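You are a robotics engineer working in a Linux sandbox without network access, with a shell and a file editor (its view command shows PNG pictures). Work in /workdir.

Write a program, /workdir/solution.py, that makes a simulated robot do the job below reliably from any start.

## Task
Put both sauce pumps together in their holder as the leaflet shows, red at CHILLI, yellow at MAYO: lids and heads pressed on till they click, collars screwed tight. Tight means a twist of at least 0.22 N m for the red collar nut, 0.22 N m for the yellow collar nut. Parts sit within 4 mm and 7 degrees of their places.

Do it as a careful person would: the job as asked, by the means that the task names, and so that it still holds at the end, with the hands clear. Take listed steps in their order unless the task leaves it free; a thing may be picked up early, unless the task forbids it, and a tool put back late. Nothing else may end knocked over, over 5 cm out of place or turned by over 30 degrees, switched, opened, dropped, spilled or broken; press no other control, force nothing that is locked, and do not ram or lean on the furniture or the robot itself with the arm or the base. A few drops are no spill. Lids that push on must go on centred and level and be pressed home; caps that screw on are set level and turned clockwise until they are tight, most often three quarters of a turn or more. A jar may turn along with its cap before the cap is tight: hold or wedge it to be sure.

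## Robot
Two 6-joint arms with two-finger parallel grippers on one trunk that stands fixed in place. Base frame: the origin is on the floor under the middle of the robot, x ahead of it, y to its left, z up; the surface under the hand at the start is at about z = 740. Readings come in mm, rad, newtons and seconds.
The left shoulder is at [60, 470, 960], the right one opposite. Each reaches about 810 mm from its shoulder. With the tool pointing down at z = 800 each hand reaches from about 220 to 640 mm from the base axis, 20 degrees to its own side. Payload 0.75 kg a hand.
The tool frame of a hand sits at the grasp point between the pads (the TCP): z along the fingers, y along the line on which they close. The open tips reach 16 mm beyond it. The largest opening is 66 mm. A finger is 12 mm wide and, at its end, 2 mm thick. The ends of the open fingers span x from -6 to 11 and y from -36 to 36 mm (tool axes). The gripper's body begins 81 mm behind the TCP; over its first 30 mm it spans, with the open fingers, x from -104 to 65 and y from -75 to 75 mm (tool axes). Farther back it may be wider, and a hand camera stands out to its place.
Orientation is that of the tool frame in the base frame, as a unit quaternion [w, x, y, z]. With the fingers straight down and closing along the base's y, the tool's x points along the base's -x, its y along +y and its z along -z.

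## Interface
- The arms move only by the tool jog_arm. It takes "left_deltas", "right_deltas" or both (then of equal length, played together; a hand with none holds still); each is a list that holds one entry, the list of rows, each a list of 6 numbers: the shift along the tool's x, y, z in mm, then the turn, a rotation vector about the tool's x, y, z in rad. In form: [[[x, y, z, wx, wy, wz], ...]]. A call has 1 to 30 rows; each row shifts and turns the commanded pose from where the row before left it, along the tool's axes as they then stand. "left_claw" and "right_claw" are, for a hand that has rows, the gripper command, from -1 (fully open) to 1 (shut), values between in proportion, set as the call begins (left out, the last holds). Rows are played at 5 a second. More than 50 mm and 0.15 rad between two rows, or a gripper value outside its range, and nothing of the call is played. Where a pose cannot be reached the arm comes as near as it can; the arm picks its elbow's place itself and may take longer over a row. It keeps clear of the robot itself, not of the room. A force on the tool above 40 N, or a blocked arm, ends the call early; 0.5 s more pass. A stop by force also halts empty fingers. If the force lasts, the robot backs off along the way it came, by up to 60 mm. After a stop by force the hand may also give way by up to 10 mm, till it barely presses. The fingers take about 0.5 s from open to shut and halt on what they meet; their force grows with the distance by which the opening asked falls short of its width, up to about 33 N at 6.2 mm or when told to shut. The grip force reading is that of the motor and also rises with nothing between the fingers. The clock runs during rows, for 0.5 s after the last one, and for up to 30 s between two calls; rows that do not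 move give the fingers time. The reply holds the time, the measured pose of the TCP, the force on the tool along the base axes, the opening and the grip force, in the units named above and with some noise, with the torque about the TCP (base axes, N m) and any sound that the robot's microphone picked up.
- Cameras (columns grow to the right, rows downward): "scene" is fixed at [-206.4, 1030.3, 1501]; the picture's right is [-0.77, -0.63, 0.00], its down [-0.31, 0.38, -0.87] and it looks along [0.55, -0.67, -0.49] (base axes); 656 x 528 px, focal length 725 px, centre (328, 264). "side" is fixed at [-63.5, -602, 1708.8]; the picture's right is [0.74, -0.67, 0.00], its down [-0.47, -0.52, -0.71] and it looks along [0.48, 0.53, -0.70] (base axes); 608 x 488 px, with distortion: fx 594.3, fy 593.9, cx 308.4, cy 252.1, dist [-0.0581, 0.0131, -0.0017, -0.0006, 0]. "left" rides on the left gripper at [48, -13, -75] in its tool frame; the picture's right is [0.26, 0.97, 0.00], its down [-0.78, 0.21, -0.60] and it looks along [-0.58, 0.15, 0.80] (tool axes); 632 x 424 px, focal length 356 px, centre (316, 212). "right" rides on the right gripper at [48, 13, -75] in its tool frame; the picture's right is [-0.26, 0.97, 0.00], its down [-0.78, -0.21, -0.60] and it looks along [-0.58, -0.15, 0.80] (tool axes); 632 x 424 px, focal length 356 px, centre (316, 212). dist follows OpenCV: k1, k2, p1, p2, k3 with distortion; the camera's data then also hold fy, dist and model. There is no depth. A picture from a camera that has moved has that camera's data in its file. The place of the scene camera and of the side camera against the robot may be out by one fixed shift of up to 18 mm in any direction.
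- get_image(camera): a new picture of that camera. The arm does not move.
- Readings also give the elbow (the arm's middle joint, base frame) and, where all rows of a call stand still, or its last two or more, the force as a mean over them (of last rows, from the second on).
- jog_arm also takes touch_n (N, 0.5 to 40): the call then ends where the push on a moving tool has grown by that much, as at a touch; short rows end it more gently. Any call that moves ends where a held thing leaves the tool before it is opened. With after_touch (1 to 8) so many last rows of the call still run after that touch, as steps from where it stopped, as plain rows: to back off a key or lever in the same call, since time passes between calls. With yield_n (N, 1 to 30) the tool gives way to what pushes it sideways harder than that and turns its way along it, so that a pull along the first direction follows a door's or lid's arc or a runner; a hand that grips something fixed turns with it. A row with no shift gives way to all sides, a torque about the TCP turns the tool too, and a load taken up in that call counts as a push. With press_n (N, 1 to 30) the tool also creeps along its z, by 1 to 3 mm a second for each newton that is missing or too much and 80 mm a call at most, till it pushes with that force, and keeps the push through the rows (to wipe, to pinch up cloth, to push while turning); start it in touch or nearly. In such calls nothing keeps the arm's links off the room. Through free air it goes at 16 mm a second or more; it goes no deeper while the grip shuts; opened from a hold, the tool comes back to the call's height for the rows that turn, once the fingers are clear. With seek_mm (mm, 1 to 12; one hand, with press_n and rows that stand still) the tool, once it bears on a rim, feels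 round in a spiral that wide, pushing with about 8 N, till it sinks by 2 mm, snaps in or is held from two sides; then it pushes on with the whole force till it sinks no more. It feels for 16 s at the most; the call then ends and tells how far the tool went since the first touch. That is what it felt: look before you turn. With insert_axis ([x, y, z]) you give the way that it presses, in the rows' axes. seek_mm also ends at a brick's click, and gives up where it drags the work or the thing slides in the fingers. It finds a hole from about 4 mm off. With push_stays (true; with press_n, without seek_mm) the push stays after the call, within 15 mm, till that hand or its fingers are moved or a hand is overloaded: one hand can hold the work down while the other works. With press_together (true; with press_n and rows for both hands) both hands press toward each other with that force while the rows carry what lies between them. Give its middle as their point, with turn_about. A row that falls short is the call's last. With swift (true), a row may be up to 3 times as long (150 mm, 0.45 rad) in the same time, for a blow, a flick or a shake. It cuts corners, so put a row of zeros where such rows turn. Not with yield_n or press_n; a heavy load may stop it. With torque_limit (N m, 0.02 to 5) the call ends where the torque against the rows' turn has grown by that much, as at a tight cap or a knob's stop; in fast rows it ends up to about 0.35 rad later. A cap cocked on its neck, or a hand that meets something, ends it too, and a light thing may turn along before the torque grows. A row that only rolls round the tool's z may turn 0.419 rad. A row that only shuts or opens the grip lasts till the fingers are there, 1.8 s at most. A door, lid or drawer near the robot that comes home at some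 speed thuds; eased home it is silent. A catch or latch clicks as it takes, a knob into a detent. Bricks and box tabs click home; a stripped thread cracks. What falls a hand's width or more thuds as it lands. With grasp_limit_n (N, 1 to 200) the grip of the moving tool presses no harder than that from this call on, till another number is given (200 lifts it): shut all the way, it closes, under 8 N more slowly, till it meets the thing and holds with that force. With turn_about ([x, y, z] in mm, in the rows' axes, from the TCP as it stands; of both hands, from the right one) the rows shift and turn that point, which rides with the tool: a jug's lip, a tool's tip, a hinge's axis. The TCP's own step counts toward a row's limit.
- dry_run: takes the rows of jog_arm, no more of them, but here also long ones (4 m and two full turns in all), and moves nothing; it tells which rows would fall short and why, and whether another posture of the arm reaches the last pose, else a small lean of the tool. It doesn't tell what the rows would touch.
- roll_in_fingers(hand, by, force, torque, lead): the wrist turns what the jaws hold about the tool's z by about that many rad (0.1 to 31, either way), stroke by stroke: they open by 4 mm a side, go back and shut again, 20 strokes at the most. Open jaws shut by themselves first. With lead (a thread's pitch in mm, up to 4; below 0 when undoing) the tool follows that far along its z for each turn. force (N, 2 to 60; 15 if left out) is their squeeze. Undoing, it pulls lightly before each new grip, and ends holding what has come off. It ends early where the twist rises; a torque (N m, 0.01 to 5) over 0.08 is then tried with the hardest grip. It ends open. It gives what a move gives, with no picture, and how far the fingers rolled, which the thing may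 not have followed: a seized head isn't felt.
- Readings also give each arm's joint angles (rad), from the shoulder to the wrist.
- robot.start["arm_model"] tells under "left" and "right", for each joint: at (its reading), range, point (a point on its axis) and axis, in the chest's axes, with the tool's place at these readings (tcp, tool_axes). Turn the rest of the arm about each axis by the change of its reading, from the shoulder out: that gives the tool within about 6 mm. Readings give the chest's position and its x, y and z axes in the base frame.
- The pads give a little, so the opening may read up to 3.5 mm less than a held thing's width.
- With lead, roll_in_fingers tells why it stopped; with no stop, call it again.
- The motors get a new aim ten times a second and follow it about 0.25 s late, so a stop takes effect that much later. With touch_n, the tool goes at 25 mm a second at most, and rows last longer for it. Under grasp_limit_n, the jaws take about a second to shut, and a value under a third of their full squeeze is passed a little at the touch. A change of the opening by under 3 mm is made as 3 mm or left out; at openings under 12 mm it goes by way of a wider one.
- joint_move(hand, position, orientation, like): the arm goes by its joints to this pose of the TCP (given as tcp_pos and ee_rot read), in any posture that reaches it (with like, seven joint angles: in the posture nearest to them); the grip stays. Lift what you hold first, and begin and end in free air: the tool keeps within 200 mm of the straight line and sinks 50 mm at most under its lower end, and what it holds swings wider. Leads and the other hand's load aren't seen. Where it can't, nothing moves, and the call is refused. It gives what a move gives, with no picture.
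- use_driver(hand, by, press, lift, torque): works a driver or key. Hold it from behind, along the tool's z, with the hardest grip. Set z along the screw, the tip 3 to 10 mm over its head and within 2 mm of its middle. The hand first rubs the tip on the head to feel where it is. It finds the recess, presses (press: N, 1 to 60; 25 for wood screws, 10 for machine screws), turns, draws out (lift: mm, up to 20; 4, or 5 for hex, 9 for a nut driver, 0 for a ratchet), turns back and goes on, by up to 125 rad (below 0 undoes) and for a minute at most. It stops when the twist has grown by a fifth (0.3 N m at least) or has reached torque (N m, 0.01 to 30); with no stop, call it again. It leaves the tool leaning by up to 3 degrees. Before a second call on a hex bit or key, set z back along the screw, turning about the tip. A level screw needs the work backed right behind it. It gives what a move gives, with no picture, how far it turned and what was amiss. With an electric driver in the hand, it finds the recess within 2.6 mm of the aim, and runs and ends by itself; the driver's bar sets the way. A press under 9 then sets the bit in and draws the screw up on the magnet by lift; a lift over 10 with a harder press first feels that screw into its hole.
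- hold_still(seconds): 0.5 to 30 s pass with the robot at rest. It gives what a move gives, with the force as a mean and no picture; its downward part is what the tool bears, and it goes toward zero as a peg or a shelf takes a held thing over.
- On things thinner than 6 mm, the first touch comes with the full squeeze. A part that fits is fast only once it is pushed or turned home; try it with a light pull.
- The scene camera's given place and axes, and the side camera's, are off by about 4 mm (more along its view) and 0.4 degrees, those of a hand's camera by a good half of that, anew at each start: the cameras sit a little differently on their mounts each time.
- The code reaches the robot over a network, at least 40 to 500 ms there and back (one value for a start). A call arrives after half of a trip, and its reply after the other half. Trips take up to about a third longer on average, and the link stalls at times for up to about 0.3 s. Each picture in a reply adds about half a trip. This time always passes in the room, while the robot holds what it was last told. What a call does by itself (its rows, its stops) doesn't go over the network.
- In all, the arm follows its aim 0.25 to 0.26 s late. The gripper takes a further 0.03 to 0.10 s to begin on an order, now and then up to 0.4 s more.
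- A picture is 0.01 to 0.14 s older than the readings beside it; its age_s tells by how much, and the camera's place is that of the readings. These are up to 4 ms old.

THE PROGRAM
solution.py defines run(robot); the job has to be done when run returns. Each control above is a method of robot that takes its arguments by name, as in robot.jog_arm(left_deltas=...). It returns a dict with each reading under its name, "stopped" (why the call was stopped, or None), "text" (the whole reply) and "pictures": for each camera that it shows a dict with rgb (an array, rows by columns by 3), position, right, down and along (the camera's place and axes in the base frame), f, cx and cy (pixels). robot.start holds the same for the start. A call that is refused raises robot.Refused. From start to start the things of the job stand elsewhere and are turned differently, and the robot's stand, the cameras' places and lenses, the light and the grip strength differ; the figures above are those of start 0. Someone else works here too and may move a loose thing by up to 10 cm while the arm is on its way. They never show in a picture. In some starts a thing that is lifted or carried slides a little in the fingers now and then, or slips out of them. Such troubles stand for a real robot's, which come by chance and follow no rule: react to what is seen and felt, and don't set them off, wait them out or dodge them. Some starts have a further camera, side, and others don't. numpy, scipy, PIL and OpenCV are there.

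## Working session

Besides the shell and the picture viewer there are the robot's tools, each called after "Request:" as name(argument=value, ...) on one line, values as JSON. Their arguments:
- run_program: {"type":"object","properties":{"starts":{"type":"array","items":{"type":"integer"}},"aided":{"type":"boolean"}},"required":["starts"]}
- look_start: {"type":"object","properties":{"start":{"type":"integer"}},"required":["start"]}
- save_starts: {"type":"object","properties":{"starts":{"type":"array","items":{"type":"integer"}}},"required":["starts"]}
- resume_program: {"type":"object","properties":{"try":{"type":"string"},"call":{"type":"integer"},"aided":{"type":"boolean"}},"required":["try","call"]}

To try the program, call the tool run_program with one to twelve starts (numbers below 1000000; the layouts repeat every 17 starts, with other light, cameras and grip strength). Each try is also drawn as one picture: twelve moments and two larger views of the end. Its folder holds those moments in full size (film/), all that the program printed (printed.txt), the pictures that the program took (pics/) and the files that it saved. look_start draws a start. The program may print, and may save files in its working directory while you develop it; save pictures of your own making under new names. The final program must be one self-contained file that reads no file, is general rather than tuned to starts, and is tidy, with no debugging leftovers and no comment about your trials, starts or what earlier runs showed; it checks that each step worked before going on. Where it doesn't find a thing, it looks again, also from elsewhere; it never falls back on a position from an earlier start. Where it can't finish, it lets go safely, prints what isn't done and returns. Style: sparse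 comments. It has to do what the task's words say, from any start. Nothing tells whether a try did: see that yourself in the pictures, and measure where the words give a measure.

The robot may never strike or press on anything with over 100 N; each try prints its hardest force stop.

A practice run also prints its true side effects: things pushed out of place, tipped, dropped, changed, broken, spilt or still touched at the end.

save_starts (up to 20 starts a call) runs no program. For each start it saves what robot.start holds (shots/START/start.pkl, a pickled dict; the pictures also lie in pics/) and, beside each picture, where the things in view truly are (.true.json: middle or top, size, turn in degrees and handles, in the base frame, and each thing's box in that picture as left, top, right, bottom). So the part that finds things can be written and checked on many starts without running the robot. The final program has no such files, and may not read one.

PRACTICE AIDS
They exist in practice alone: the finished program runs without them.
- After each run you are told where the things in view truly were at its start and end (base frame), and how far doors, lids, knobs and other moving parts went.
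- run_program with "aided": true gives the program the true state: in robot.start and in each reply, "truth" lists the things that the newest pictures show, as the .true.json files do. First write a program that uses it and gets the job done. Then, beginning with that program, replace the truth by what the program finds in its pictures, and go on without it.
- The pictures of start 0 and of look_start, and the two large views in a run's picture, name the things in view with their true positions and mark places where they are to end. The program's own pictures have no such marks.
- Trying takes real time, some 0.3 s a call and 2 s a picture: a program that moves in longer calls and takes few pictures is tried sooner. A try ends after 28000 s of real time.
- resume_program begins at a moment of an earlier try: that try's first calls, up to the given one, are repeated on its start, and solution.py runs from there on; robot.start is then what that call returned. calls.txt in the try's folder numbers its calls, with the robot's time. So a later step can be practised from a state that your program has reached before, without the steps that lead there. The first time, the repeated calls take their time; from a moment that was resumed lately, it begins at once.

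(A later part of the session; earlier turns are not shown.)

```bash
cd /workdir && cat src/h_job.py; cat exp/dbg.py; cat tools/dev.py tools/build.sh tools/rims.py tools/dbgm.py
```

```text
# ---------------------------------------------------------------- the job

# Where the left hand takes its first pictures (x, y, yaw, lean, bearing of the lean); the right hand mirrors them.
SURVEY = [(300, 500, -75, 0, 0), (500, 540, -75, 30, 30), (560, 560, -90, 10, 120), (580, 500, -60, 40, -90),
          (420, 20, -120, 20, -30), (280, 100, -15, 0, 0), (440, 100, 45, 0, 0), (540, 260, 75, 20, -60),
          (520, 300, 15, 10, 150), (280, 400, -15, 10, -120), (330, 480, 60, 0, 0)]
HELD = np.array([5, 1, 5, 1.5 * DEG, 8 * DEG, 1.5 * DEG])
SEEN = 0.27
PITCH, TIGHT = 3.0, 0.42


class Job(Scene):
    def __init__(self, robot):
        left, right = Arm(robot, "left"), Arm(robot, "right")
        left.other, right.other = right, left
        super().__init__([left, right])
        self.pumps = []

    def travel(self, arm, goal):
        width = None if arm.held else OPEN
        for stop in self.route(arm, goal, width or arm.width):
            arm.move(*arm.sweep(arm.tool, stop), pace=40, width=width)

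    def park(self, arm):
        if separation(arm.tool, self.home(arm)) > 25:
            self.travel(arm, self.home(arm))

    def survey(self):
        views = []
        for arm in self.arms:
            self.park(arm.other)
            for x, y, yaw, lean, toward in SURVEY:
                self.travel(arm, pose((x, arm.side * y, 1000), hand_turn(arm.side * yaw * DEG, lean * DEG, arm.side * toward * DEG)))
                views.append(arm.look())
        return views

    def look_at(self, arm, point, distance, elevation, views=(), ignore=()):
        for goal in self.viewpoints(arm, point, distance, elevation, views, ignore)[:30:10]:
            with contextlib.suppress(Trouble):
                self.travel(arm, goal)
                return [*views, arm.look()]
        return list(views)

    def nearest_arm(self, point):
        return min(self.arms, key=lambda arm: norm(point - arm.shoulder))

    def confirm(self, thing, spread, views):
        """Refits a thing where it is thought to be, if the views bear it out."""
        before = thing.T
        seen = match(thing, spread, views, self.things) > SEEN
        if not seen:
            thing.T = before
        return seen

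    def locate(self, part):
        """Looks closely at a part; where it is missing, searches for it nearby and then all over the table."""
        views, others = [], [t for t in self.things if t is not part]
        for attempt in range(6):
            arm, close = self.nearest_arm(part.middle), []
            self.park(arm.other)
            for distance in (300, 170, 170):
                close = self.look_at(arm, part.middle, distance + part.shape.reach, 45 * DEG, close, [part])
            if self.confirm(part, resting_spread(part), close):
                fit({t: STANDING / 3 for t in self.all("tray")}, close, self.things)
                part.sure = True
                return
            views += close + (self.survey() if attempt == 1 else [])
            if attempt and part.kind == "ball":
                others.append(Thing(part.kind, part.colour, part.T))
            part.T = (Search(views, others, part.kind, part.colour).best() or part).T
        raise Trouble(f"the {part} is nowhere to be seen")

    def choose(self, arm, poses, costs, inertia=0.1):
        """The cheapest pose, with a charge for turning the hand."""
        costs = costs + inertia * norm(rotvec(poses[:, :3, :3] @ arm.tool[:3, :3].T))
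        if not np.isfinite(costs.min()):
            raise Trouble(f"the {arm.name} hand has no room there")
        return poses[costs.argmin()]

    def close_on(self, arm, goal, grip):
        up = way_out(goal)
        arm.move(shifted(goal, 22 * up), pace=15, width=grip.opening)
        arm.settle(shifted(goal, 22 * up), across=1.2, depth=3, tries=5)
        arm.move(goal, pace=8)
        arm.settle(goal, across=1.2, depth=1.2, tries=4)
        arm.wait(4, width=0)
        if not -2 < arm.width - grip.width < 5:
            self.open_and_rise(arm, grip)
            raise Trouble(f"the {arm.name} hand missed its grip")

    def open_and_rise(self, arm, grip):
        here = arm.tool
        if arm.held:
            arm.let_go()
        arm.wait(3, width=grip.opening)
        arm.move(shifted(here, 45 * way_out(here)), pace=12)
        arm.claim = []

    def take(self, arm, part, grip):
        self.park(arm.other)
        part.sure, goal = False, self.choose(arm, *self.rate_grips(arm, part, grip, part.T))
        for _ in range(3):
            self.travel(arm, shifted(goal, 55 * way_out(goal)))
            if not self.confirm(part, resting_spread(part), [arm.look()]):
                raise Trouble(f"the {part} is no longer where it was")
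            goal = self.choose(arm, *self.rate_grips(arm, part, grip, part.T), inertia=4)
            if separation(shifted(goal, 55 * way_out(goal)), arm.tool) < 35:
                break
        self.close_on(arm, goal, grip)
        part.T, part.hand, part.grip, arm.held = inv(grip.T), arm, grip, part
        arm.move(shifted(goal, 60 * Z), pace=12)

    def inspect(self, arm, point, below, count=2):
        """Measures the held part against the things below it, with the cameras of both hands."""
        part, views = arm.held, [arm.look()]
        for _ in range(count):
            views = self.look_at(arm.other, point, 160 + part.shape.reach, 15 * DEG, views, [part, *below])
        views += [] if count else [arm.other.look()]
        spread = {"jar": LOOSE / 2, "ball": HELD * [0.5, 0.5, 0.5, 0.01, 0.01, 0.01]}.get(part.kind, HELD)
        pads, first, fits = np.array([PAD_X, 0, 10]), part.T, []
        for pivot in (0, -12, 12, -25, 25, -40, 40):
            part.T = turned(first, rot(pivot * DEG * Y), pads)
            fits.append((match(part, spread, views, self.things, pads), part.T))
            if fits[0][0] > 0.45:
                break
        share, part.T = max(fits, key=lambda f: f[0])
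        if share < SEEN:
            part.T = first
        for thing in below:
            align(thing, thing.freedoms(SEATED), views, self.things)
        fit({part: spread, **{t: SEATED for t in below}}, views, self.things, slack=(1.2, 0.2 * DEG))

    def set_down(self, arm, place):
        part = arm.held
        for inertia in (0.1, 4):
            goal = self.choose(arm, *self.rate_grips(arm, part, part.grip._replace(T=inv(part.T)), place), inertia)
            self.travel(arm, shifted(goal, 30 * Z))
            if inertia < 1:
                arm.claim = [goal]
                self.inspect(arm, part.middle, [], count=1)
                self.park(arm.other)
        point = apply(part.T, part.shape.middle)
        arm.move(shifted(goal, 5 * Z), pace=8)
        arm.settle(shifted(goal, 5 * Z), point, across=1.5, tries=4)
        arm.descend(shifted(goal, -1.5 * Z), point, give=2)
        self.open_and_rise(arm, part.grip)
        part.T, part.sure = place, place[2, 2] > 0.9

    def fitting(self, arm, pump, inertia=4):
        part = arm.held
        return self.choose(arm, *self.rate_fitting(arm, part, part.grip._replace(T=inv(part.T)), pump), inertia)

    def hover(self, arm, pump):
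        part, guide = arm.held, ENTRIES[arm.held.kind][0][0]
        goal = self.fitting(arm, pump, inertia=0.1)
        for _ in range(3):
            self.park(arm.other)
            self.travel(arm, shifted(goal, pump.mouth(guide) + HOVER * Z - (goal @ part.T)[:3, 3]))
            arm.claim = [goal]
            self.inspect(arm, (2 * pump.mouth(guide) + part.middle) / 3, pump.in_sight())
            goal = self.fitting(arm, pump)
            if norm(offset(goal, arm.tool)[3:]) < 7 * DEG:
                return
        raise Trouble(f"the {part} does not keep still in the fingers")

    def feed(self, arm, pump, guide, lead, play):
        """Tries the part on an opening, lifting it between tries, till it sinks in."""
        for attempt in range(12):
            if attempt % 3 == 2:
                self.inspect(arm, pump.mouth(guide), pump.in_sight())
            goal, point = self.fitting(arm, pump, inertia=40), apply(arm.held.T, lead * Z)
            gate = shifted(goal, pump.mouth(guide) - apply(goal, point) + 0.15 * attempt * heading(2.4 * attempt))
            above = shifted(gate, 3.5 * Z)
            arm.move(above, pace=8)
            arm.settle(above, point, across=play, depth=1 + play)
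            if arm.descend(shifted(gate, max(goal[2, 3] - gate[2, 3], -7) * Z), point) < 3:
                return
            arm.move(shifted(gate, 9 * Z), pace=8)
        raise Trouble(f"the {arm.held} does not go past the {guide}")

    def press(self, arm, most):
        """Pushes down harder and harder till it clicks."""
        start = arm.tool
        for force in range(6, most + 1, 3):
            if not arm.clicked and arm.force[2] < 31:
                arm.follow([shifted(start, (arm.tool - start)[2, 3] * Z)], -force * Z)
        arm.follow([arm.tool])

    def insert(self, arm, pump):
        part, arm.clicked = arm.held, False
        self.hover(arm, pump)
        for entry in ENTRIES[part.kind]:
            self.feed(arm, pump, *entry)
        mouth = pump.mouth(ENTRIES[part.kind][-1][0])
        for _ in range(4):
            if arm.descend(self.fitting(arm, pump, inertia=40), part.T[:3, 3]) < 3:
                break
            arm.move(shifted(arm.tool, 2 * Z))
            self.inspect(arm, mouth, pump.in_sight(), count=0)
        else:
            raise Trouble(f"the {part} sticks on its way down")
        if part.kind in ("lid", "head"):
            self.press(arm, 21)
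        self.open_and_rise(arm, part.grip)

    def check_seat(self, arm, part, pump):
        """Returns how far the part stands above its seat."""
        seat, below = pump.seat(part.kind), [t for t in pump.in_sight() if t is not part]
        if part.kind in ("ball", "spring"):
            self.park(arm.other)
            views = self.look_at(arm, pump.mouth("barrel"), 130, 90 * DEG, ignore=below)
        else:
            views = self.look_at(arm.other, part.at(part.shape.high[2] - 10), 160 + part.shape.reach, 15 * DEG, [arm.look()], [part, *below])
        if part.kind in DROPPED_IN:
            part.T = seat
        for thing in below:
            align(thing, thing.freedoms(SEATED), views, self.things)
        spread = np.array([3, 3, 3, 2 * DEG, 2 * DEG, 8 * DEG])
        seen = self.confirm(part, spread, views)
        fit({part: spread, **{t: SEATED for t in below}}, views, self.things, slack=(1.2, 0.2 * DEG))
        if part.kind in ("ball", "spring"):
            part.T = seat
        elif not seen or part.axis[2] < np.cos(6 * DEG):
            raise Trouble(f"the {part} does not sit in its place")
        return part.T[2, 3] - seat[2, 3]

    def stroke(self, part, angle):
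        """Grips a seated part so that it can be turned by as much of the angle as may be; returns the arm and its poses."""
        arm, grip, goal, angle = self.plan_stroke(part, angle)
        self.park(arm.other)
        self.travel(arm, shifted(goal, 50 * Z))
        before = part.at(14)
        self.confirm(part, SEATED, [arm.look()])
        goal = shifted(goal, part.at(14) - before)
        self.close_on(arm, goal, grip)
        turns = np.linspace(0, angle, int(abs(angle) / (5 * DEG)) + 2)
        return arm, grip, np.array([turned(goal, rot(turn * Z), part.at(14)) for turn in turns]), angle

    def screw(self, nut, turns):
        arm, grip, path, angle = self.stroke(nut, -2 * np.pi * turns)
        sink = PITCH * angle / (2 * np.pi) * Z
        path = shifted(path, np.linspace(0 * Z, sink, len(path)))
        for count in range(int(np.ceil(2 * np.pi * turns / -angle))):
            if count:
                arm.wait(3, width=OPEN)
                path = shifted(path, sink)
                arm.move(*path[::-1], pace=40)
                arm.settle(path[0], across=1.5, tries=3)
                arm.wait(3, width=0)
            arm.move(*path, pace=35, force=-3 * Z)
            arm.follow(path[-1:])
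            nut.T = shifted(nut.T, sink)
        self.open_and_rise(arm, grip)
        return arm

    def tighten(self, nut):
        """Turns on while pressing the jar down and against the side of its well, so that it cannot turn along."""
        arm, grip, path, _ = self.stroke(nut, -2 * np.pi)
        pads, twists = unapply(path[0], nut.at(14)), []
        for step, goal in enumerate(path[1:]):
            goal = shifted(goal, -arm.miss(goal, pads)[:3] * [0.7, 0.7, 1])
            wedge = np.clip(step - 2, 0, 12)
            arm.follow([goal], wedge * goal[:3, 1] - min(3 * wedge, 9) * Z)
            twists.append((arm.torque + np.cross(arm.tool[:3, 3] - apply(arm.tool, pads), arm.force) / 1000)[2])
            tight = wedge > 5 and min(twists[-2:]) - np.mean(twists[:3]) > TIGHT
            if tight:
                break
        arm.move(path[step + 1], pace=4)
        self.open_and_rise(arm, grip)
        return tight

    def fasten(self, arm, part, pump):
        height = self.check_seat(arm, part, pump)
        for _ in range(6):
            if part.kind == "nut":
                if height > 1.5:
                    arm = self.screw(part, min(height / PITCH, 3))
                elif self.tighten(part):
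                    return
            elif part.kind in ("lid", "head") and not arm.clicked:
                raise Trouble(f"the {part} does not click")
            elif part.kind == "head":
                askew = rotvec(pump.seat("head")[:3, :3] @ part.T[:3, :3].T)[2]
                if abs(askew) < 2.5 * DEG:
                    return
                arm, grip, path, angle = self.stroke(part, askew)
                arm.move(*path, pace=25)
                part.T = turned(part.T, rot(angle * Z), part.at(14))
                self.open_and_rise(arm, grip)
                arm.clicked = True
            elif height < 3.5:
                return
            else:
                break
            height = self.check_seat(arm, part, pump)
        raise Trouble(f"the {part} does not go home")

    def back_off(self):
        for arm in self.arms:
            arm.claim = []
            if arm.held and arm.width < 0.6 * arm.held.grip.width:
                part = arm.held
                arm.let_go()
                part.T = pose(np.r_[part.middle[:2], floor_height(part.middle[None], self.things)])
            if arm.tool[2, 3] < 1000 and np.isfinite(arm.strain(shifted(arm.tool, 50 * Z))):
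                arm.move(shifted(arm.tool, 50 * Z), pace=12)

    def install(self, part, pump):
        place = None
        for _ in range(8):
            try:
                if not part.hand:
                    if not part.sure:
                        self.locate(part)
                    part.sure = False
                    arm, grip, place = self.plan_transfer(part, pump)
                    self.take(arm, part, grip)
                arm = part.hand
                if place is not None:
                    self.set_down(arm, place)
                    continue
                self.insert(arm, pump)
                self.fasten(arm, part, pump)
                pump.parts[part.kind] = part
                return
            except Trouble as trouble:
                print(f"{trouble}; trying again")
                self.back_off()
        raise Trouble(f"the {part} could not be fitted")

    def assemble(self):
        for arm in self.arms:
            arm.resync()
        self.things = recognise(self.arms, self.survey())
        self.pumps = [Pump(colour, self.all("holder")[0]) for colour in WELLS]
        for kind, pump in itertools.product(SEATS, self.pumps):
            used = [p.parts.get(kind) for p in self.pumps]
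            side = pump.mouth("holder")[1] - pump.holder.T[1, 3]
            parts = [t for t in self.all(kind) if t.colour in (pump.colour, "grey") and t not in used]
            self.install(max(parts, key=lambda t: side * t.middle[1]), pump)


def run(robot):
    job = Job(robot)
    try:
        job.assemble()
        print("Both pumps are assembled.")
    except Trouble as trouble:
        print(f"Not finished: {trouble}.")
    for arm in job.arms:
        job.park(arm)


# ======== debugging only
import pickle, sys, time, traceback, builtins, resource
np.set_printoptions(suppress=True,linewidth=200,precision=1)
LOG=open('log.txt','w',buffering=1);DEPTH=[0];STATE=dict(truth=None,t=0,n=0,pics=0,fits=0);CALLS=[]
def say(*a): builtins.print(f"{STATE['n']:4d} "+' '*DEPTH[0],*a,file=LOG)
def print(*a): builtins.print(*a);say('PRINT',*a)
def extra(r): return [t for t in r['text'].split('\n') if not t.startswith(('time','left_','right_','chest','left joints','right joints','stop'))]
def lean_of(a): return angle_between(a.tool[:3,2],-Z)/DEG
def truth_of(t):
    c=[x for x in STATE['truth'] or [] if x['name'].endswith(t.kind) and (t.colour not in WELLS or x['name'].startswith(t.colour))]
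    if not c: return ''
    x=min(c,key=lambda x:norm(np.array(x['centre'])-t.middle));return f"truth d{np.array(x['centre'])-t.middle} y{x['yaw']:.0f} t{x['tilt']}"
_call=Arm.call
def call(self,control,**k):
    r=_call(self,control,**k);STATE.update(t=r['time'],n=STATE['n']+1)
    if r.get('truth'): STATE['truth']=r['truth']
    if extra(r) or r['stopped']: say('!!',self.name,control,r['stopped'],extra(r),self.tool[:3,3],self.width)
    CALLS.append(dict(n=STATE['n'],h=self.name,aim=self.inverse(self.aim),q=self.q,F=self.force,M=self.torque,t=r['time'],w=self.width,way=self.way,trim=self.trim.copy(),by=[f.name for f in traceback.extract_stack()[-9:-2] if f.name!='g']))
    if STATE.get('verbose'): say('  >',self.tool[:3,3],self.force,self.torque*100,self.width,*[truth_of(t) for t in STATE['verbose']])
    return r
Arm.call=call
_look=Arm.look
def look(self):
    v=_look(self);STATE['n']+=1;v.n=STATE['n'];return v
Arm.look=look
def pack(v): return dict(n=v.n,h=v.arm.name,q=v.q,mount=v.mount,f=v.f,centre=v.centre,other_tool=v.other_tool,clear=cv2.imencode('.png',v.clear)[1])
def crop(v,ts,things,n=300):
    t=ts[0];u=v.project(apply(v.frame_of(t)@t.T,t.shape.hull));u=np.clip(u,0,[632,424]);c=(u.min(0)+u.max(0))/2;s=n/((u.max(0)-u.min(0)).max()*1.3+70)
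    M=np.array([[-s,0,n/2+s*c[0]],[0,-s,n/2+s*c[1]]]);o=cv2.warpAffine((255*(v.rgb[...,::-1]/255)**.7).astype(np.uint8),M,(n,n),flags=cv2.INTER_CUBIC)
    for t,col in zip(ts,[(0,255,0)]+[(255,255,0)]*9):
        for x in v.outline(t,things,6)[1]: cv2.circle(o,tuple(np.rint((M[:,:2]@x+M[:,2])*16).astype(int)),11,col,-1,cv2.LINE_AA,4)
    cv2.putText(o,str(v.n),(3,14),0,.5,(255,0,255),1);return o
def snapshot(tag,ts,views,before):
    J=STATE['job'];os.makedirs('dbg',exist_ok=True);name=f"dbg/{STATE['n']:04d}_{tag}_{ts[0].kind}"
    if views: cv2.imwrite(name+'.jpg',np.hstack([crop(v,ts,J.things) for v in views[:3]]))
    pickle.dump(dict(views=[pack(v) for v in views],errors=[a.errors for a in J.arms],cast=[a.cast for a in J.arms],ts=[J.things.index(t) for t in ts],before=before,
        things=[(t.kind,t.colour,t.T,t.hand and t.hand.name) for t in J.things],truth=STATE['truth']),open(name+'.pkl','wb'))
_fit,_match=fit,match
def fit(spreads,views,*a,**k):
    by=sys._getframe(1).f_code.co_name;r=_fit(spreads,views,*a,**k)
    if by not in('match','recognise'):
        B=STATE['before'];J=STATE['job']
        say('fit',' | '.join(f"{t.kind} {r[t][0]:.2f}/{r[t][1]:.0f} d{offset(t.T,B[J.things.index(t)])/[1,1,1,DEG,DEG,DEG]}" for t in spreads),'slack',*[v.slack[:3] for v in views]);snapshot(by,list(spreads),views,B)
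        if STATE['truth']: say('   ',' | '.join(f"{t.kind} T{angle_between(t.axis,Z)/DEG:.0f} {truth_of(t)}" for t in spreads))
    return r
def match(t,spread,views,*a,**k):
    by=sys._getframe(1).f_code.co_name;b=t.T;r=_match(t,spread,views,*a,**k)
    if by!='best':
        say(f'match {t} {r:.2f} d{offset(t.T,b)/[1,1,1,DEG,DEG,DEG]}',truth_of(t))
        if by=='confirm': snapshot(by,[t],views,STATE['before'])
    return r
def wrap_method(cls,name,after=None):
    f=getattr(cls,name)
    def g(self,*a,**k):
        if cls is Job: STATE['job']=self;STATE['before']=[t.T for t in self.things]
        args=' '.join(x.name if isinstance(x,Arm) else str(x) for x in a if isinstance(x,(Arm,Thing,str,int,float)))
        if not after: say(name,args,f"[t={STATE['t']:.0f}]" if DEPTH[0]==0 else '')
        DEPTH[0]+=1;n=STATE['n']
        if name in VERBOSE:
            t=a[0] if isinstance(a[0],Thing) else a[0].held;STATE['verbose']=[x for x in self.things if t and x.colour==t.colour and x.kind in(t.kind,'lid')]
        try: r=f(self,*a,**k)
        finally:
            DEPTH[0]-=1
            if name in VERBOSE: STATE['verbose']=None
        if after: say(name,args,f"({STATE['n']-n})",after(self,a,k,r))
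        return r
    setattr(cls,name,g)
VERBOSE=('tighten','press')
for _n in 'install locate take set_down insert feed press screw tighten survey back_off press_on'.split():
    if hasattr(Job,_n): wrap_method(Job,_n)
wrap_method(Job,'inspect',lambda s,a,k,r:f'lean {lean_of(a[0]):.0f}')
wrap_method(Job,'confirm',lambda s,a,k,r:r)
wrap_method(Job,'check_seat',lambda s,a,k,r:f'{r:.1f}')
wrap_method(Job,'stroke',lambda s,a,k,r:f'{r[0].name} {r[3]/DEG:.0f}')
wrap_method(Job,'close_on',lambda s,a,k,r:f'w {a[0].width} lean {lean_of(a[0]):.0f} miss {a[0].miss(a[1],10*Z)[:3]}')
wrap_method(Arm,'settle',lambda s,a,k,r:s.miss(a[0],a[1] if len(a)>1 else 16*Z)/[1,1,1,DEG,DEG,DEG])
wrap_method(Arm,'descend',lambda s,a,k,r:f'{s.miss(a[0],a[1])[:3]} F{s.force} '+(truth_of(s.held) if s.held else ''))
wrap_method(Search,'best',lambda s,a,k,r:f'{r} {r.middle} {np.round(sorted(-100*f[0] for f in r.note)[:3])}' if r else None)
_install=Job.install
def install(self,part,pump):
    a=self.arms[0];a.wait();robot=a.robot
    for a in self.arms: a.robot=None
    os.makedirs('state',exist_ok=True)
    pickle.dump(dict(arms=[{k:v for k,v in vars(a).items() if k not in('other','held','robot')} for a in self.arms],things=[(t.kind,t.colour,t.T,t.sure) for t in self.things],
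        pumps=[{k:self.things.index(t) for k,t in p.parts.items()} for p in self.pumps]),open(f"state/{STATE['n']}.pkl",'wb'))
    for a in self.arms: a.robot=robot
    if part.kind==globals().get('STOP_AT'): raise Trouble('stop')
    _install(self,part,pump)
Job.install=install
_run=run
def run(robot):
    try: _run(robot)
    except Exception: say(traceback.format_exc());raise
    finally:
        pickle.dump(CALLS,open('calls.pkl','wb'));say(f"END t={STATE['t']:.0f} cpu={time.process_time():.0f} mem={resource.getrusage(0).ru_maxrss//1024}")
import sys,glob,pickle,time
sys.path.insert(0,'tools')
for _f in sorted(glob.glob('src/[a-z]_*.py')): exec(compile(open(_f).read(),_f,'exec'))
from mont import mont
from lay import things as lay_things
np.set_printoptions(suppress=True,linewidth=170,precision=2)
def truth_things(ts):
    out=[]
    for t in ts:
        k=t['name'].split()[-1];c=t['name'].split()[0];c=c if c in('red','yellow') else 'grey'
        if t['tilt']>10 and k!='ball': continue
        R=rot(t['yaw']*DEG*Z);p=np.array(t['centre'])-R@SHAPES[k].middle
        p[2]=t['foot_top_z'][0] if k!='ball' else p[2]
        out.append(Thing(k,c,pose(p,R)))
    return out
def draw(v,things,s=1,mask=True):
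    o=cv2.resize(v.rgb[...,::-1],None,fx=s,fy=s,interpolation=cv2.INTER_CUBIC)
    if mask: cv2.drawContours(o,[c*s for c in cv2.findContours(v.clear,cv2.RETR_LIST,cv2.CHAIN_APPROX_SIMPLE)[0]],-1,(255,0,255))
    for t in things:
        for u in v.outline(t,things)[1]: cv2.circle(o,tuple(np.rint(((u+.5)*s-.5)*16).astype(int)),10 if s<3 else 16,(0,255,0),-1,cv2.LINE_AA,4)
    return o
def crop(v,t,things,n=400):
    u=v.project(apply(v.frame_of(t)@t.T,t.shape.hull));c=(u.min(0)+u.max(0))/2;s=n/((u.max(0)-u.min(0)).max()*1.05+10)
    M=np.array([[-s,0,n/2+s*c[0]],[0,-s,n/2+s*c[1]]]);o=cv2.warpAffine(v.rgb[...,::-1].copy(),M,(n,n),flags=cv2.INTER_CUBIC)
    for x in v.outline(t,things,5)[1]: cv2.circle(o,tuple(np.rint((M[:,:2]@x+M[:,2])*16).astype(int)),14,(0,255,0),-1,cv2.LINE_AA,4)
    return o
def mkarms():
    A={'left':Kinematics((60,470,960)),'right':Kinematics((60,-470,960))}
    for n,a in A.items(): a.cast=np.zeros(2);a.name=n;a.held=None;a.width=66;a.claim=[];a.side=np.sign(a.shoulder[1]);a.other=A['left' if n=='right' else 'right']
    return A
def canon(side,j):
    s=-1 if side=='left' else 1
    return np.array([s*j[0],j[1],j[3],s*j[4],j[5],s*j[6]])
def shots(run,cal=2):
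    A=mkarms();(A['left'].errors,A['right'].errors),_=pickle.load(open(f'runs/cal{cal}.pkl','rb'))
    out=[]
    for s in pickle.load(open(f'runs/{run}/shots.pkl','rb')):
        v=View(s['im'],A[s['h']],s['q'],s['w']);v.truth=s['truth'];v.tag=s['tag'];out.append(v)
    return out
def tt(v,kind,near):
    T=[t for t in truth_things(v.truth) if t.kind not in('tray','leaflet')]
    return min((t for t in T if t.kind==kind),key=lambda t:norm(t.middle-near)),T
def survey_views(s,errors=None):
    A=mkarms();arms=list(A.values())
    if errors is not None: arms[0].errors,arms[1].errors=errors
    S=pickle.load(open(glob.glob(f'runs/*_start{s}/shots.pkl')[0],'rb'))[:20]
    return arms,[mkview(A,x) for x in S]
def mkview(A,x):
    a=A[x['h']];a.q,a.width,a.other.q,a.other.width=x['q'],x['w'],x['q2'],x.get('w2',66);return View(x['im'],a)
SC=np.r_[[DEG]*8,1,1,1,[DEG]*3]
def scene(s):
    e,c,T=pickle.load(open(f'runs/scene{s}.pkl','rb'))
    st=pickle.load(open('shots/2/start.pkl','rb'))
    class Rb: start=st
    L,R=Arm(Rb,'left'),Arm(Rb,'right');L.other,R.other=R,L;L.errors,R.errors=e;L.cast,R.cast=c
    S=Scene([L,R]);S.things=[Thing(*t) for t in T]
    for a in S.arms: a.q=a.joints_for(S.home(a))
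    return S
def load(path):
    D=pickle.load(open(path,'rb'));A=mkarms();d=path.split('dbg/')[0];V=[]
    for a,e,c in zip(A.values(),D['errors'],D['cast']): a.errors,a.cast=e,c
    K=[]
    for k,c,T,h in D['things']:
        t=Thing(k,c,T);K.append(t)
        if h: t.hand=A[h];A[h].held=t
    for p in D['views']:
        v=View.__new__(View);v.__dict__.update(p);v.arm=A[p['h']];v.arm.q=v.q;v.clear=cv2.imdecode(p['clear'],0);v.update(np.zeros(6))
        v.rgb=cv2.imread(f"{d}pics/{p['n']:03d}_{p['h']}.png")[...,::-1].copy();V.append(v)
    return V,K,[K[i] for i in D['ts']],D
#!/bin/bash
cd /workdir; cat src/[a-y]_*.py "$@" > solution.py
python3 -m py_compile solution.py
import sys; sys.path.insert(0,'tools')
from dev import *
# rims.py kind files... : unwrap views of a lathe part to (r,z) pictures with the model profile
kind=sys.argv[1];ims=[]
for f in sys.argv[2:]:
    V,K,ts,D=load(f)
    fit({t:(LOOSE/3 if t.hand else SEATED) for t in ts},V,K,slack=(1.2,.2*DEG))
    for t in ts:
      if t.kind==kind:
        for v in V:
            T=v.frame_of(t)@t.T;e=unapply(T,v.eye)
            if norm(e[:2])<1.3*abs(e[2]-t.shape.middle[2]): continue
            side=unit(np.cross(Z,e));R=t.shape.solids[0][0].radius+6;H=t.shape.high[2];s=560/max(H+24,1.4*R)
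            x,z=np.meshgrid(np.arange(-R,R,1/s),np.arange(H+12,-12,-1/s))
            o=sample(v.rgb,v.project(apply(T,x[...,None]*side+z[...,None]*Z)),cv2.INTER_CUBIC)[...,::-1];o=(255*(o/255)**.7).astype(np.uint8).copy()
            P=unapply(T,v.outline(t,K,5)[0]);n=unit(e*[1,1,0]);Q=e+(P-e)*((e@n)/((e-P)@n))[:,None]
            for q in Q: cv2.circle(o,(int((q@side+R)*s*16),int((H+12-q[2])*s*16)),16,(0,255,0),-1,cv2.LINE_AA,4)
            ims.append(o)
ims=ims[:int(1900/ims[0].shape[1])];cv2.imwrite('view/a.png',np.hstack(ims));print('px/mm',s)
import sys,glob,cv2,numpy as np
# dbgm.py cols pattern... : montage of debug strips
cols=int(sys.argv[1]);f=[x for p in sys.argv[2:] for x in sorted(glob.glob(p))][:24]
ims=[]
for x in f:
    i=cv2.imread(x)
    for k in range(0,i.shape[1],300):
        c=i[:,k:k+300].copy()
        if k==0: cv2.putText(c,x.split('start')[1].replace('/dbg/',' ')[:-4],(3,294),0,.45,(0,255,255),1)
        ims.append(c)
ims+=[0*ims[0]]*(-len(ims)%cols)
cv2.imwrite('/workdir/view/a.png',np.vstack([np.hstack(ims[k:k+cols]) for k in range(0,len(ims),cols)]))
```

```bash
cd /workdir && ls runs | tail -12; ls runs/028_start11 runs/028_start11/dbg | head -60; ls runs/028_start11/pics | head -40; head -5 runs/028_start11/calls.txt; grep -n get_image runs/028_start11/calls.txt | head -5; df -h /workdir | tail -1
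```

```text
sv107.pkl
sv108.pkl
sv109.pkl
sv110.pkl
sv111.pkl
sv112.pkl
sv113.pkl
sv114.pkl
sv115.pkl
sv116.pkl
sv117.pkl
sv118.pkl
runs/028_start11:
calls.pkl
calls.txt
dbg
film
film.png
log.txt
pics
printed.txt
solution.py
state

runs/028_start11/dbg:
0075_confirm_jar.jpg
0075_confirm_jar.pkl
0095_inspect_jar.jpg
0095_inspect_jar.pkl
0116_inspect_jar.jpg
0116_inspect_jar.pkl
0122_inspect_jar.jpg
0122_inspect_jar.pkl
0136_check_seat_jar.jpg
0136_check_seat_jar.pkl
0136_confirm_jar.jpg
0136_confirm_jar.pkl
0142_confirm_jar.jpg
0142_confirm_jar.pkl
0161_inspect_jar.jpg
0161_inspect_jar.pkl
0180_inspect_jar.jpg
0180_inspect_jar.pkl
0194_inspect_jar.jpg
0194_inspect_jar.pkl
0228_inspect_jar.jpg
0228_inspect_jar.pkl
0261_inspect_jar.jpg
0261_inspect_jar.pkl
0299_inspect_jar.jpg
0299_inspect_jar.pkl
0344_inspect_jar.jpg
0344_inspect_jar.pkl
0369_inspect_jar.jpg
0369_inspect_jar.pkl
0407_inspect_jar.jpg
0407_inspect_jar.pkl
0442_inspect_jar.jpg
0442_inspect_jar.pkl
0472_inspect_jar.jpg
0472_inspect_jar.pkl
0514_inspect_jar.jpg
0514_inspect_jar.pkl
0543_inspect_jar.jpg
0543_inspect_jar.pkl
0566_inspect_jar.jpg
0566_inspect_jar.pkl
0592_inspect_jar.jpg
0592_inspect_jar.pkl
0619_inspect_jar.jpg
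0619_inspect_jar.pkl
0659_inspect_jar.jpg
000_left.json
000_left.png
000_right.json
000_right.png
000_scene.json
000_scene.png
000_side.json
000_side.png
007_left.json
007_left.png
010_left.json
010_left.png
014_left.json
014_left.png
017_left.json
017_left.png
021_left.json
021_left.png
025_left.json
025_left.png
028_left.json
028_left.png
032_left.json
032_left.png
035_left.json
035_left.png
039_left.json
039_left.png
043_left.json
043_left.png
048_right.json
048_right.png
051_right.json
051_right.png
055_right.json
055_right.png
058_right.json
058_right.png
062_right.json
062_right.png
1 0.8 s joint_move
2 1.6 s joint_move
3 4.0 s jog_arm
4 7.1 s jog_arm
5 7.9 s jog_arm
6:6 8.0 s get_image
9:9 10.9 s get_image
12:12 14.0 s get_image
15:15 17.9 s get_image
18:18 22.4 s get_image
/dev/vda        252G  3.0G   79G   4% /
```

```bash
cd /workdir && cut -c1-230 runs/028_start11/log.txt | head -110
```

```text
   2  survey  [t=2]
  70  best  (0) tray [560.1 317.3 764.1] [-46. -46. -46.]
  70  best  (0) tray [ 561.1 -375.3  764. ] [-53. -51. -50.]
  70  best  (0) leaflet [717.7 -29.8 870.9] [-22. -21. -19.]
  70  best  (0) holder [449.   31.4 767.8] [-44. -35. -31.]
  70  best  (0) red jar [654.8 371.  803.7] [-35.  -5.  -4.]
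  70  best  (0) yellow jar [ 654.5 -318.6  803.6] [-32.  -5.]
  70  best  (0) red lid [ 662.5 -423.6  762.1] [-23. -21. -19.]
  70  best  (0) yellow lid [653.8 259.2 762.2] [-27. -23.  -5.]
  70  best  (0) red nut [459.4 384.8 759.8] [-36.  -5.]
  70  best  (0) yellow nut [ 490.9 -313.3  759.7] [-38.  -5.]
  70  best  (0) red head [332.9 282.1 753.5] [-28. -23. -21.]
  70  best  (0) yellow head [ 436.1 -407.7  761.5] [-36. -35. -23.]
  70  best  (0) red plunger [ 572.5 -404.   786.1] [-46.  -5.]
  70  best  (0) yellow plunger [519.7 328.4 786. ] [-41.  -5.]
  70  best  (0) barrel [560.4 384.9 812.2] [-46. -46.  -5.]
  70  best  (0) barrel [ 558.6 -304.7  812.7] [-46.  -5.]
  70  best  (0) spring [512.3 218.4 772. ] [-40.  -5.]
  70  best  (0) spring [ 528.4 -471.9  772. ] [-27.  -5.]
  70  best  (0) ball [375.5 221.8 747. ] [-36. -33.  -5.]
  70  best  (0) ball [ 382.3 -397.   747. ] [-33.  -5.]
  71  install red jar [t=123]
  71   take left red jar 
  75     match red jar 0.69 d[-1.   0.9  0.2  0.   0.3  0.3] truth d[ 4.2  0.7 -0.6] y-90 t0
  75    confirm red jar (0) True
  78     settle  (2) [ 0.8 -0.5  0.5 -0.4 -0.3 -0.4]
  79     settle  (0) [ 0.1  0.4 -0.6 -0.2  0.1 -0.1]
  80    close_on left (5) w 2.9 lean 0 miss [-0.1  0.8 -0.1]
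  81   insert left 
  86     !! right jog_arm None ["right hand out of reach, approached as far as the arm can: row 18 (row 18: the arm would meet the robot's body; short by 6.0 mm and 0.017 rad)"] [308.2 -57.1 831. ] 65.9
  95     match red jar 0.60 d[ 1.6  0.9 -0.6 -0.9  0.1  0.2] truth d[ 5.4 -0.5 -1.7] y-89 t1
  95     fit jar 0.63/469 d[ 1.7  1.  -0.7 -1.   0.2  0.2] | holder 0.70/419 d[-0.1  1.3  0.9  0.3  0.2 -0.2] slack [ 0. -0. -0.] [0.9 1.  0.1] [0.7 0.3 0.6]
  95         jar T1 truth d[ 5.4 -0.5 -1.9] y-89 t1 | holder T0 truth d[ 6.7 -0.1 -1.2] y-115 t0
  95    inspect left (12) lean 1
  95    feed left holder 0 0.8 
 106     settle  (10) [ 1.6 -2.1  1.6  0.2 -0.3  0.1]
 110     descend  (4) [ 0.1  2.7 -1.8] F[-2.9  1.7  5.4] truth d[ 5.9  0.4 -0.8] y-88 t1
 111    descend  (1) [  1.    3.9 -41.8] F[-4.5  3.4  7.4] truth d[5.8 1.5 0.2] y-87 t2
 116     match red jar 0.64 d[ 1.7  0.7 -0.2 -0.6  0.8  0.6] truth d[ 6.2 -0.5 -1.1] y-87 t1
 116     fit jar 0.72/246 d[ 2.   0.7 -0.6 -0.6  0.9  0.6] | holder 0.72/223 d[-0.4 -0.6 -0.8  0.3 -0.1 -0.1] slack [ 0. -0. -0.] [ 0.9 -0.2  0.6]
 116         jar T1 truth d[ 6.3 -0.7 -1.4] y-87 t1 | holder T1 truth d[ 7.1  0.6 -0.4] y-115 t0
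 116    inspect left (4) lean 1
 117    descend  (1) [  3.2   4.3 -39.5] F[-3.2 -0.7 11. ] truth d[7.3 2.  1.5] y-86 t4
 122     match red jar 0.61 d[ 3.3  0.6  0.4 -0.1  1.7 -3.2] truth d[ 6.1 -0.3 -1.2] y-87 t1
 122     fit jar 0.72/244 d[ 3.1  0.8 -0.1 -0.3  1.6 -3.2] | holder 0.70/227 d[ 0.3  0.2 -0.1  0.1 -0.  -0. ] slack [ 0. -0. -0.] [1.2 0.  0.4]
 122         jar T1 truth d[ 6.  -0.3 -1.8] y-87 t1 | holder T1 truth d[ 6.8  0.5 -0.4] y-115 t0
 122    inspect left (4) lean 2
 128    descend  (6) [-1.6  0.4 -1.3] F[-0.3  1.2 12.9] truth d[ 5.  -0.8 -1.3] y-90 t0
 136     match red jar 0.65 d[-0.8  1.3  0.6  0.6  0.  -4.8] truth d[ 5.9 -0.5 -2. ] y-89 t0
 136    confirm red jar (0) True
 136    fit jar 0.68/306 d[-1.4  0.7  0.3  0.3  0.3 -4.7] | holder 0.75/192 d[ 0.4 -0.6  0.3 -0.6 -0.3  0.1] slack [-0.1 -0.1 -1. ] [0.2 0.3 0.1]
 136        jar T0 truth d[ 6.1 -0.2 -1.6] y-89 t0 | holder T0 truth d[ 6.3 -0.1 -1.3] y-115 t0
 136   check_seat left red jar (6) 1.6
 137  install yellow jar [t=206]
 137   take right yellow jar 
 142     match yellow jar 0.71 d[-0.3  0.1  0.   0.   0.1 -0.6] truth d[ 6.8  1.7 -0.9] y-90 t0
 142    confirm yellow jar (0) True
 145     settle  (2) [-0.7 -0.3  1.1 -0.4  0.4  0.1]
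 147     settle  (1) [ 0.6  0.6 -0.5  0.2  0.3  0.1]
 148    close_on right (6) w 3.2 lean 0 miss [1.8 0.2 0.5]
 149   insert right 
 154     !! left jog_arm None ["left hand out of reach, approached as far as the arm can: row 13 (row 13: the arm would meet the robot's body; short by 23.0 mm and 0.105 rad)"] [278.7 199.  861.5] 65.6
 161     match yellow jar 0.54 d[-1.7  0.7 -0.9  0.4  0.  -5. ] truth d[ 12.1 -11.2   1.1] y-87 t18
 161     fit jar 0.59/192 d[-1.6  0.6 -0.6  0.3  0.  -5. ] | holder 0.75/210 d[-0.  -0.8 -0.3 -0.   0.2 -0.2] slack [0. 0. 0.] [-0.2 -0.6 -0.4] [-0.2 -0.3 -0.4]
 161         jar T2 truth d[ 12.  -11.2   1.4] y-87 t18 | holder T0 truth d[ 6.3  0.7 -1. ] y-116 t0
 161    inspect right (10) lean 2
 161    feed right holder 0 0.8 
 162   PRINT the right arm does not get to its goal; trying again
 162   back_off  
 163    !! left jog_arm None ['left hand out of reach, approached as far as the arm can: row 1 (row 1: the arm would meet the other arm; short by 15.0 mm and 0.035 rad)'] [403.5  34.9 830.7] 65.3
 164   insert right 
 166    !! left jog_arm stopped in row 3 (left hand): the force on the tool passed its limit at 41 N (the readings are from after the stop); the commanded pose is now the measured one [] [347.5 156.1 807.6] 65.3
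 167   PRINT stopped in row 3 (left hand): the force on the tool passed its limit at 41 N (the readings are from after the stop); the commanded pose is now the measured one; trying again
 167   back_off  
 169   insert right 
 175     !! left jog_arm None ["left hand out of reach, approached as far as the arm can: row 3 (row 3: the arm would meet the robot's body; short by 9.0 mm and 0.0 rad)"] [278.9  59.5 874.7] 65.6
 180     match yellow jar 0.27 d[11.5 -4.1 -1.7  2.4  5.2  0.8] truth d[ 7.5 -3.8 -0.2] y-88 t18
 180     match yellow jar 0.18 d[ 1.7 -2.8  0.5  1.1  2.7 -1.1] truth d[ 12.1 -18.3   0.3] y-88 t18
 180     match yellow jar 0.55 d[ 6.6 -2.7 -1.7  1.9  3.9  1.9] truth d[ 6.6  0.5 -0.1] y-88 t18
 180     match yellow jar 0.19 d[10.2  7.5  8.8 -5.2  3.8  3.4] truth d[ 18.1 -16.6   4.4] y-88 t18
 180     match yellow jar 0.56 d[-13.3  -4.3   3.2   2.3  -8.2   1.9] truth d[ 5.2 -0.4 -1.3] y-88 t18
 180     match yellow jar 0.13 d[ 2.1 -1.7 -1.2  0.  -0.2  3.6] truth d[ 18.3 -30.6  -9.5] y-88 t18
 180     match yellow jar 0.13 d[-0.2  2.   2.6 -2.   0.   0.3] truth d[ 3.8 14.3 -4.4] y-88 t18
 180     fit jar 0.59/513 d[26.1 -3.8 -5.1  1.6 16.6  2.4] | holder 0.20/245 d[-2.1  0.  -0.7 -0.2  0.1 -0.1] slack [0. 0. 0.] [-1.   0.3  0.4] [-0.6  0.1  0.1]
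 180         jar T18 truth d[ 5.6 -0.4 -1.6] y-88 t18 | holder T0 truth d[-53.7  58.6  -0.3] y-119 t0
 180    inspect right (9) lean 2
 188     !! left jog_arm None ["left hand out of reach, approached as far as the arm can: row 8 (row 8: the arm would meet the robot's body; short by 5.0 mm and 0.0 rad)"] [261.6  20.3 878.9] 65.6
 194     match yellow jar 0.61 d[ 0.4  0.2  0.5  0.2 -0.   1.4] truth d[ 5.8  0.8 -1.9] y-86 t1
 194     fit jar 0.66/510 d[ 0.7  0.8  0.3 -0.   0.2  1.5] | holder 0.11/145 d[ 1.2  0.5 -0.  -0.2 -0.  -0.1] slack [0. 0. 0.] [-0.2 -0.8  0.3] [-0.3  0.1  0.1]
 194         jar T2 truth d[ 6.2  1.1 -2.1] y-86 t1 | holder T0 truth d[-54.9  58.   -0.3] y-119 t0
 194    inspect right (10) lean 15
 194    feed right holder 0 0.8 
 205     settle  (10) [-1.  -0.6  0.2 -0.5  0.2  0.1]
 206     descend  (1) [-1.9 -0.8 -9. ] F[-2.2 -2.2 10.2] truth d[ 6.1  0.4 -2. ] y-84 t1
 214     settle  (6) [-0.3  0.4  1.   0.1  0.3  0.2]
 215     descend  (1) [-0.7 -2.3 -9.3] F[ 0.1 -1.  13.8] truth d[ 5.2  0.  -2.2] y-84 t1
 220      !! left jog_arm None ["left hand out of reach, approached as far as the arm can: row 20 (row 20: the arm would meet the robot's body; short by 5.0 mm and 0.035 rad)"] [235.9  93.5 865.4] 65.6
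 228      match yellow jar 0.48 d[-0.2  1.2  1.  -0.2 -0.6 -1.7] truth d[ 8.1  1.8 -1.1] y-83 t1
 228      fit jar 0.57/411 d[ 0.2  1.2  1.2 -0.2 -0.4 -1.7] | holder 0.13/231 d[ 0.3  0.7  0.1 -0.1  0.   0.1] slack [-0. -0. -0.] [-0.7 -1.  -0.4] [-1.1  0.1 -0.5]
 228          jar T1 truth d[ 8.   1.8 -0.8] y-83 t1 | holder T0 truth d[-55.2  57.2  -0.3] y-119 t0
 228     inspect right (12) lean 17
 232     settle  (3) [-0.6 -0.5 -1.3  0.2 -0.3  0.1]
 233     descend  (1) [-1.2 -2.4 -7.6] F[ 1.8 -0.1 12.1] truth d[ 7.5  0.3 -0.7] y-85 t0
 242     settle  (7) [ 0.3 -0.7 -1.7  0.1  0.3 -0.1]
 243     descend  (1) [ 0.6 -0.9 -7.4] F[ 0.1 -1.4 12.3] truth d[ 6.6  1.3 -0.6] y-85 t0
 247     settle  (2) [ 0.7 -0.4  1.5  0.  -0.2 -0.1]
 248     descend  (1) [-0.4 -0.9 -7.8] F[ 0.9 -1.  12.5] truth d[ 6.9  0.6 -1. ] y-85 t0
 261      match yellow jar 0.53 d[-1.8 -1.3  0.2  0.3 -0.8 -0.9] truth d[ 7.3  0.6 -0.2] y-84 t1
 261      fit jar 0.60/486 d[-1.  -1.3 -0.1  0.4 -0.4 -0.9] | holder 0.11/217 d[-0.4  0.4 -0.1  0.5  0.5 -0. ] slack [ 0. -0. -0.] [ 0.  -1.1 -0.3] [-1.  -0.2 -0.2]
 261          jar T1 truth d[ 7.2  1.1 -0.3] y-84 t1 | holder T1 truth d[-55.   57.1  -0.2] y-119 t0
```

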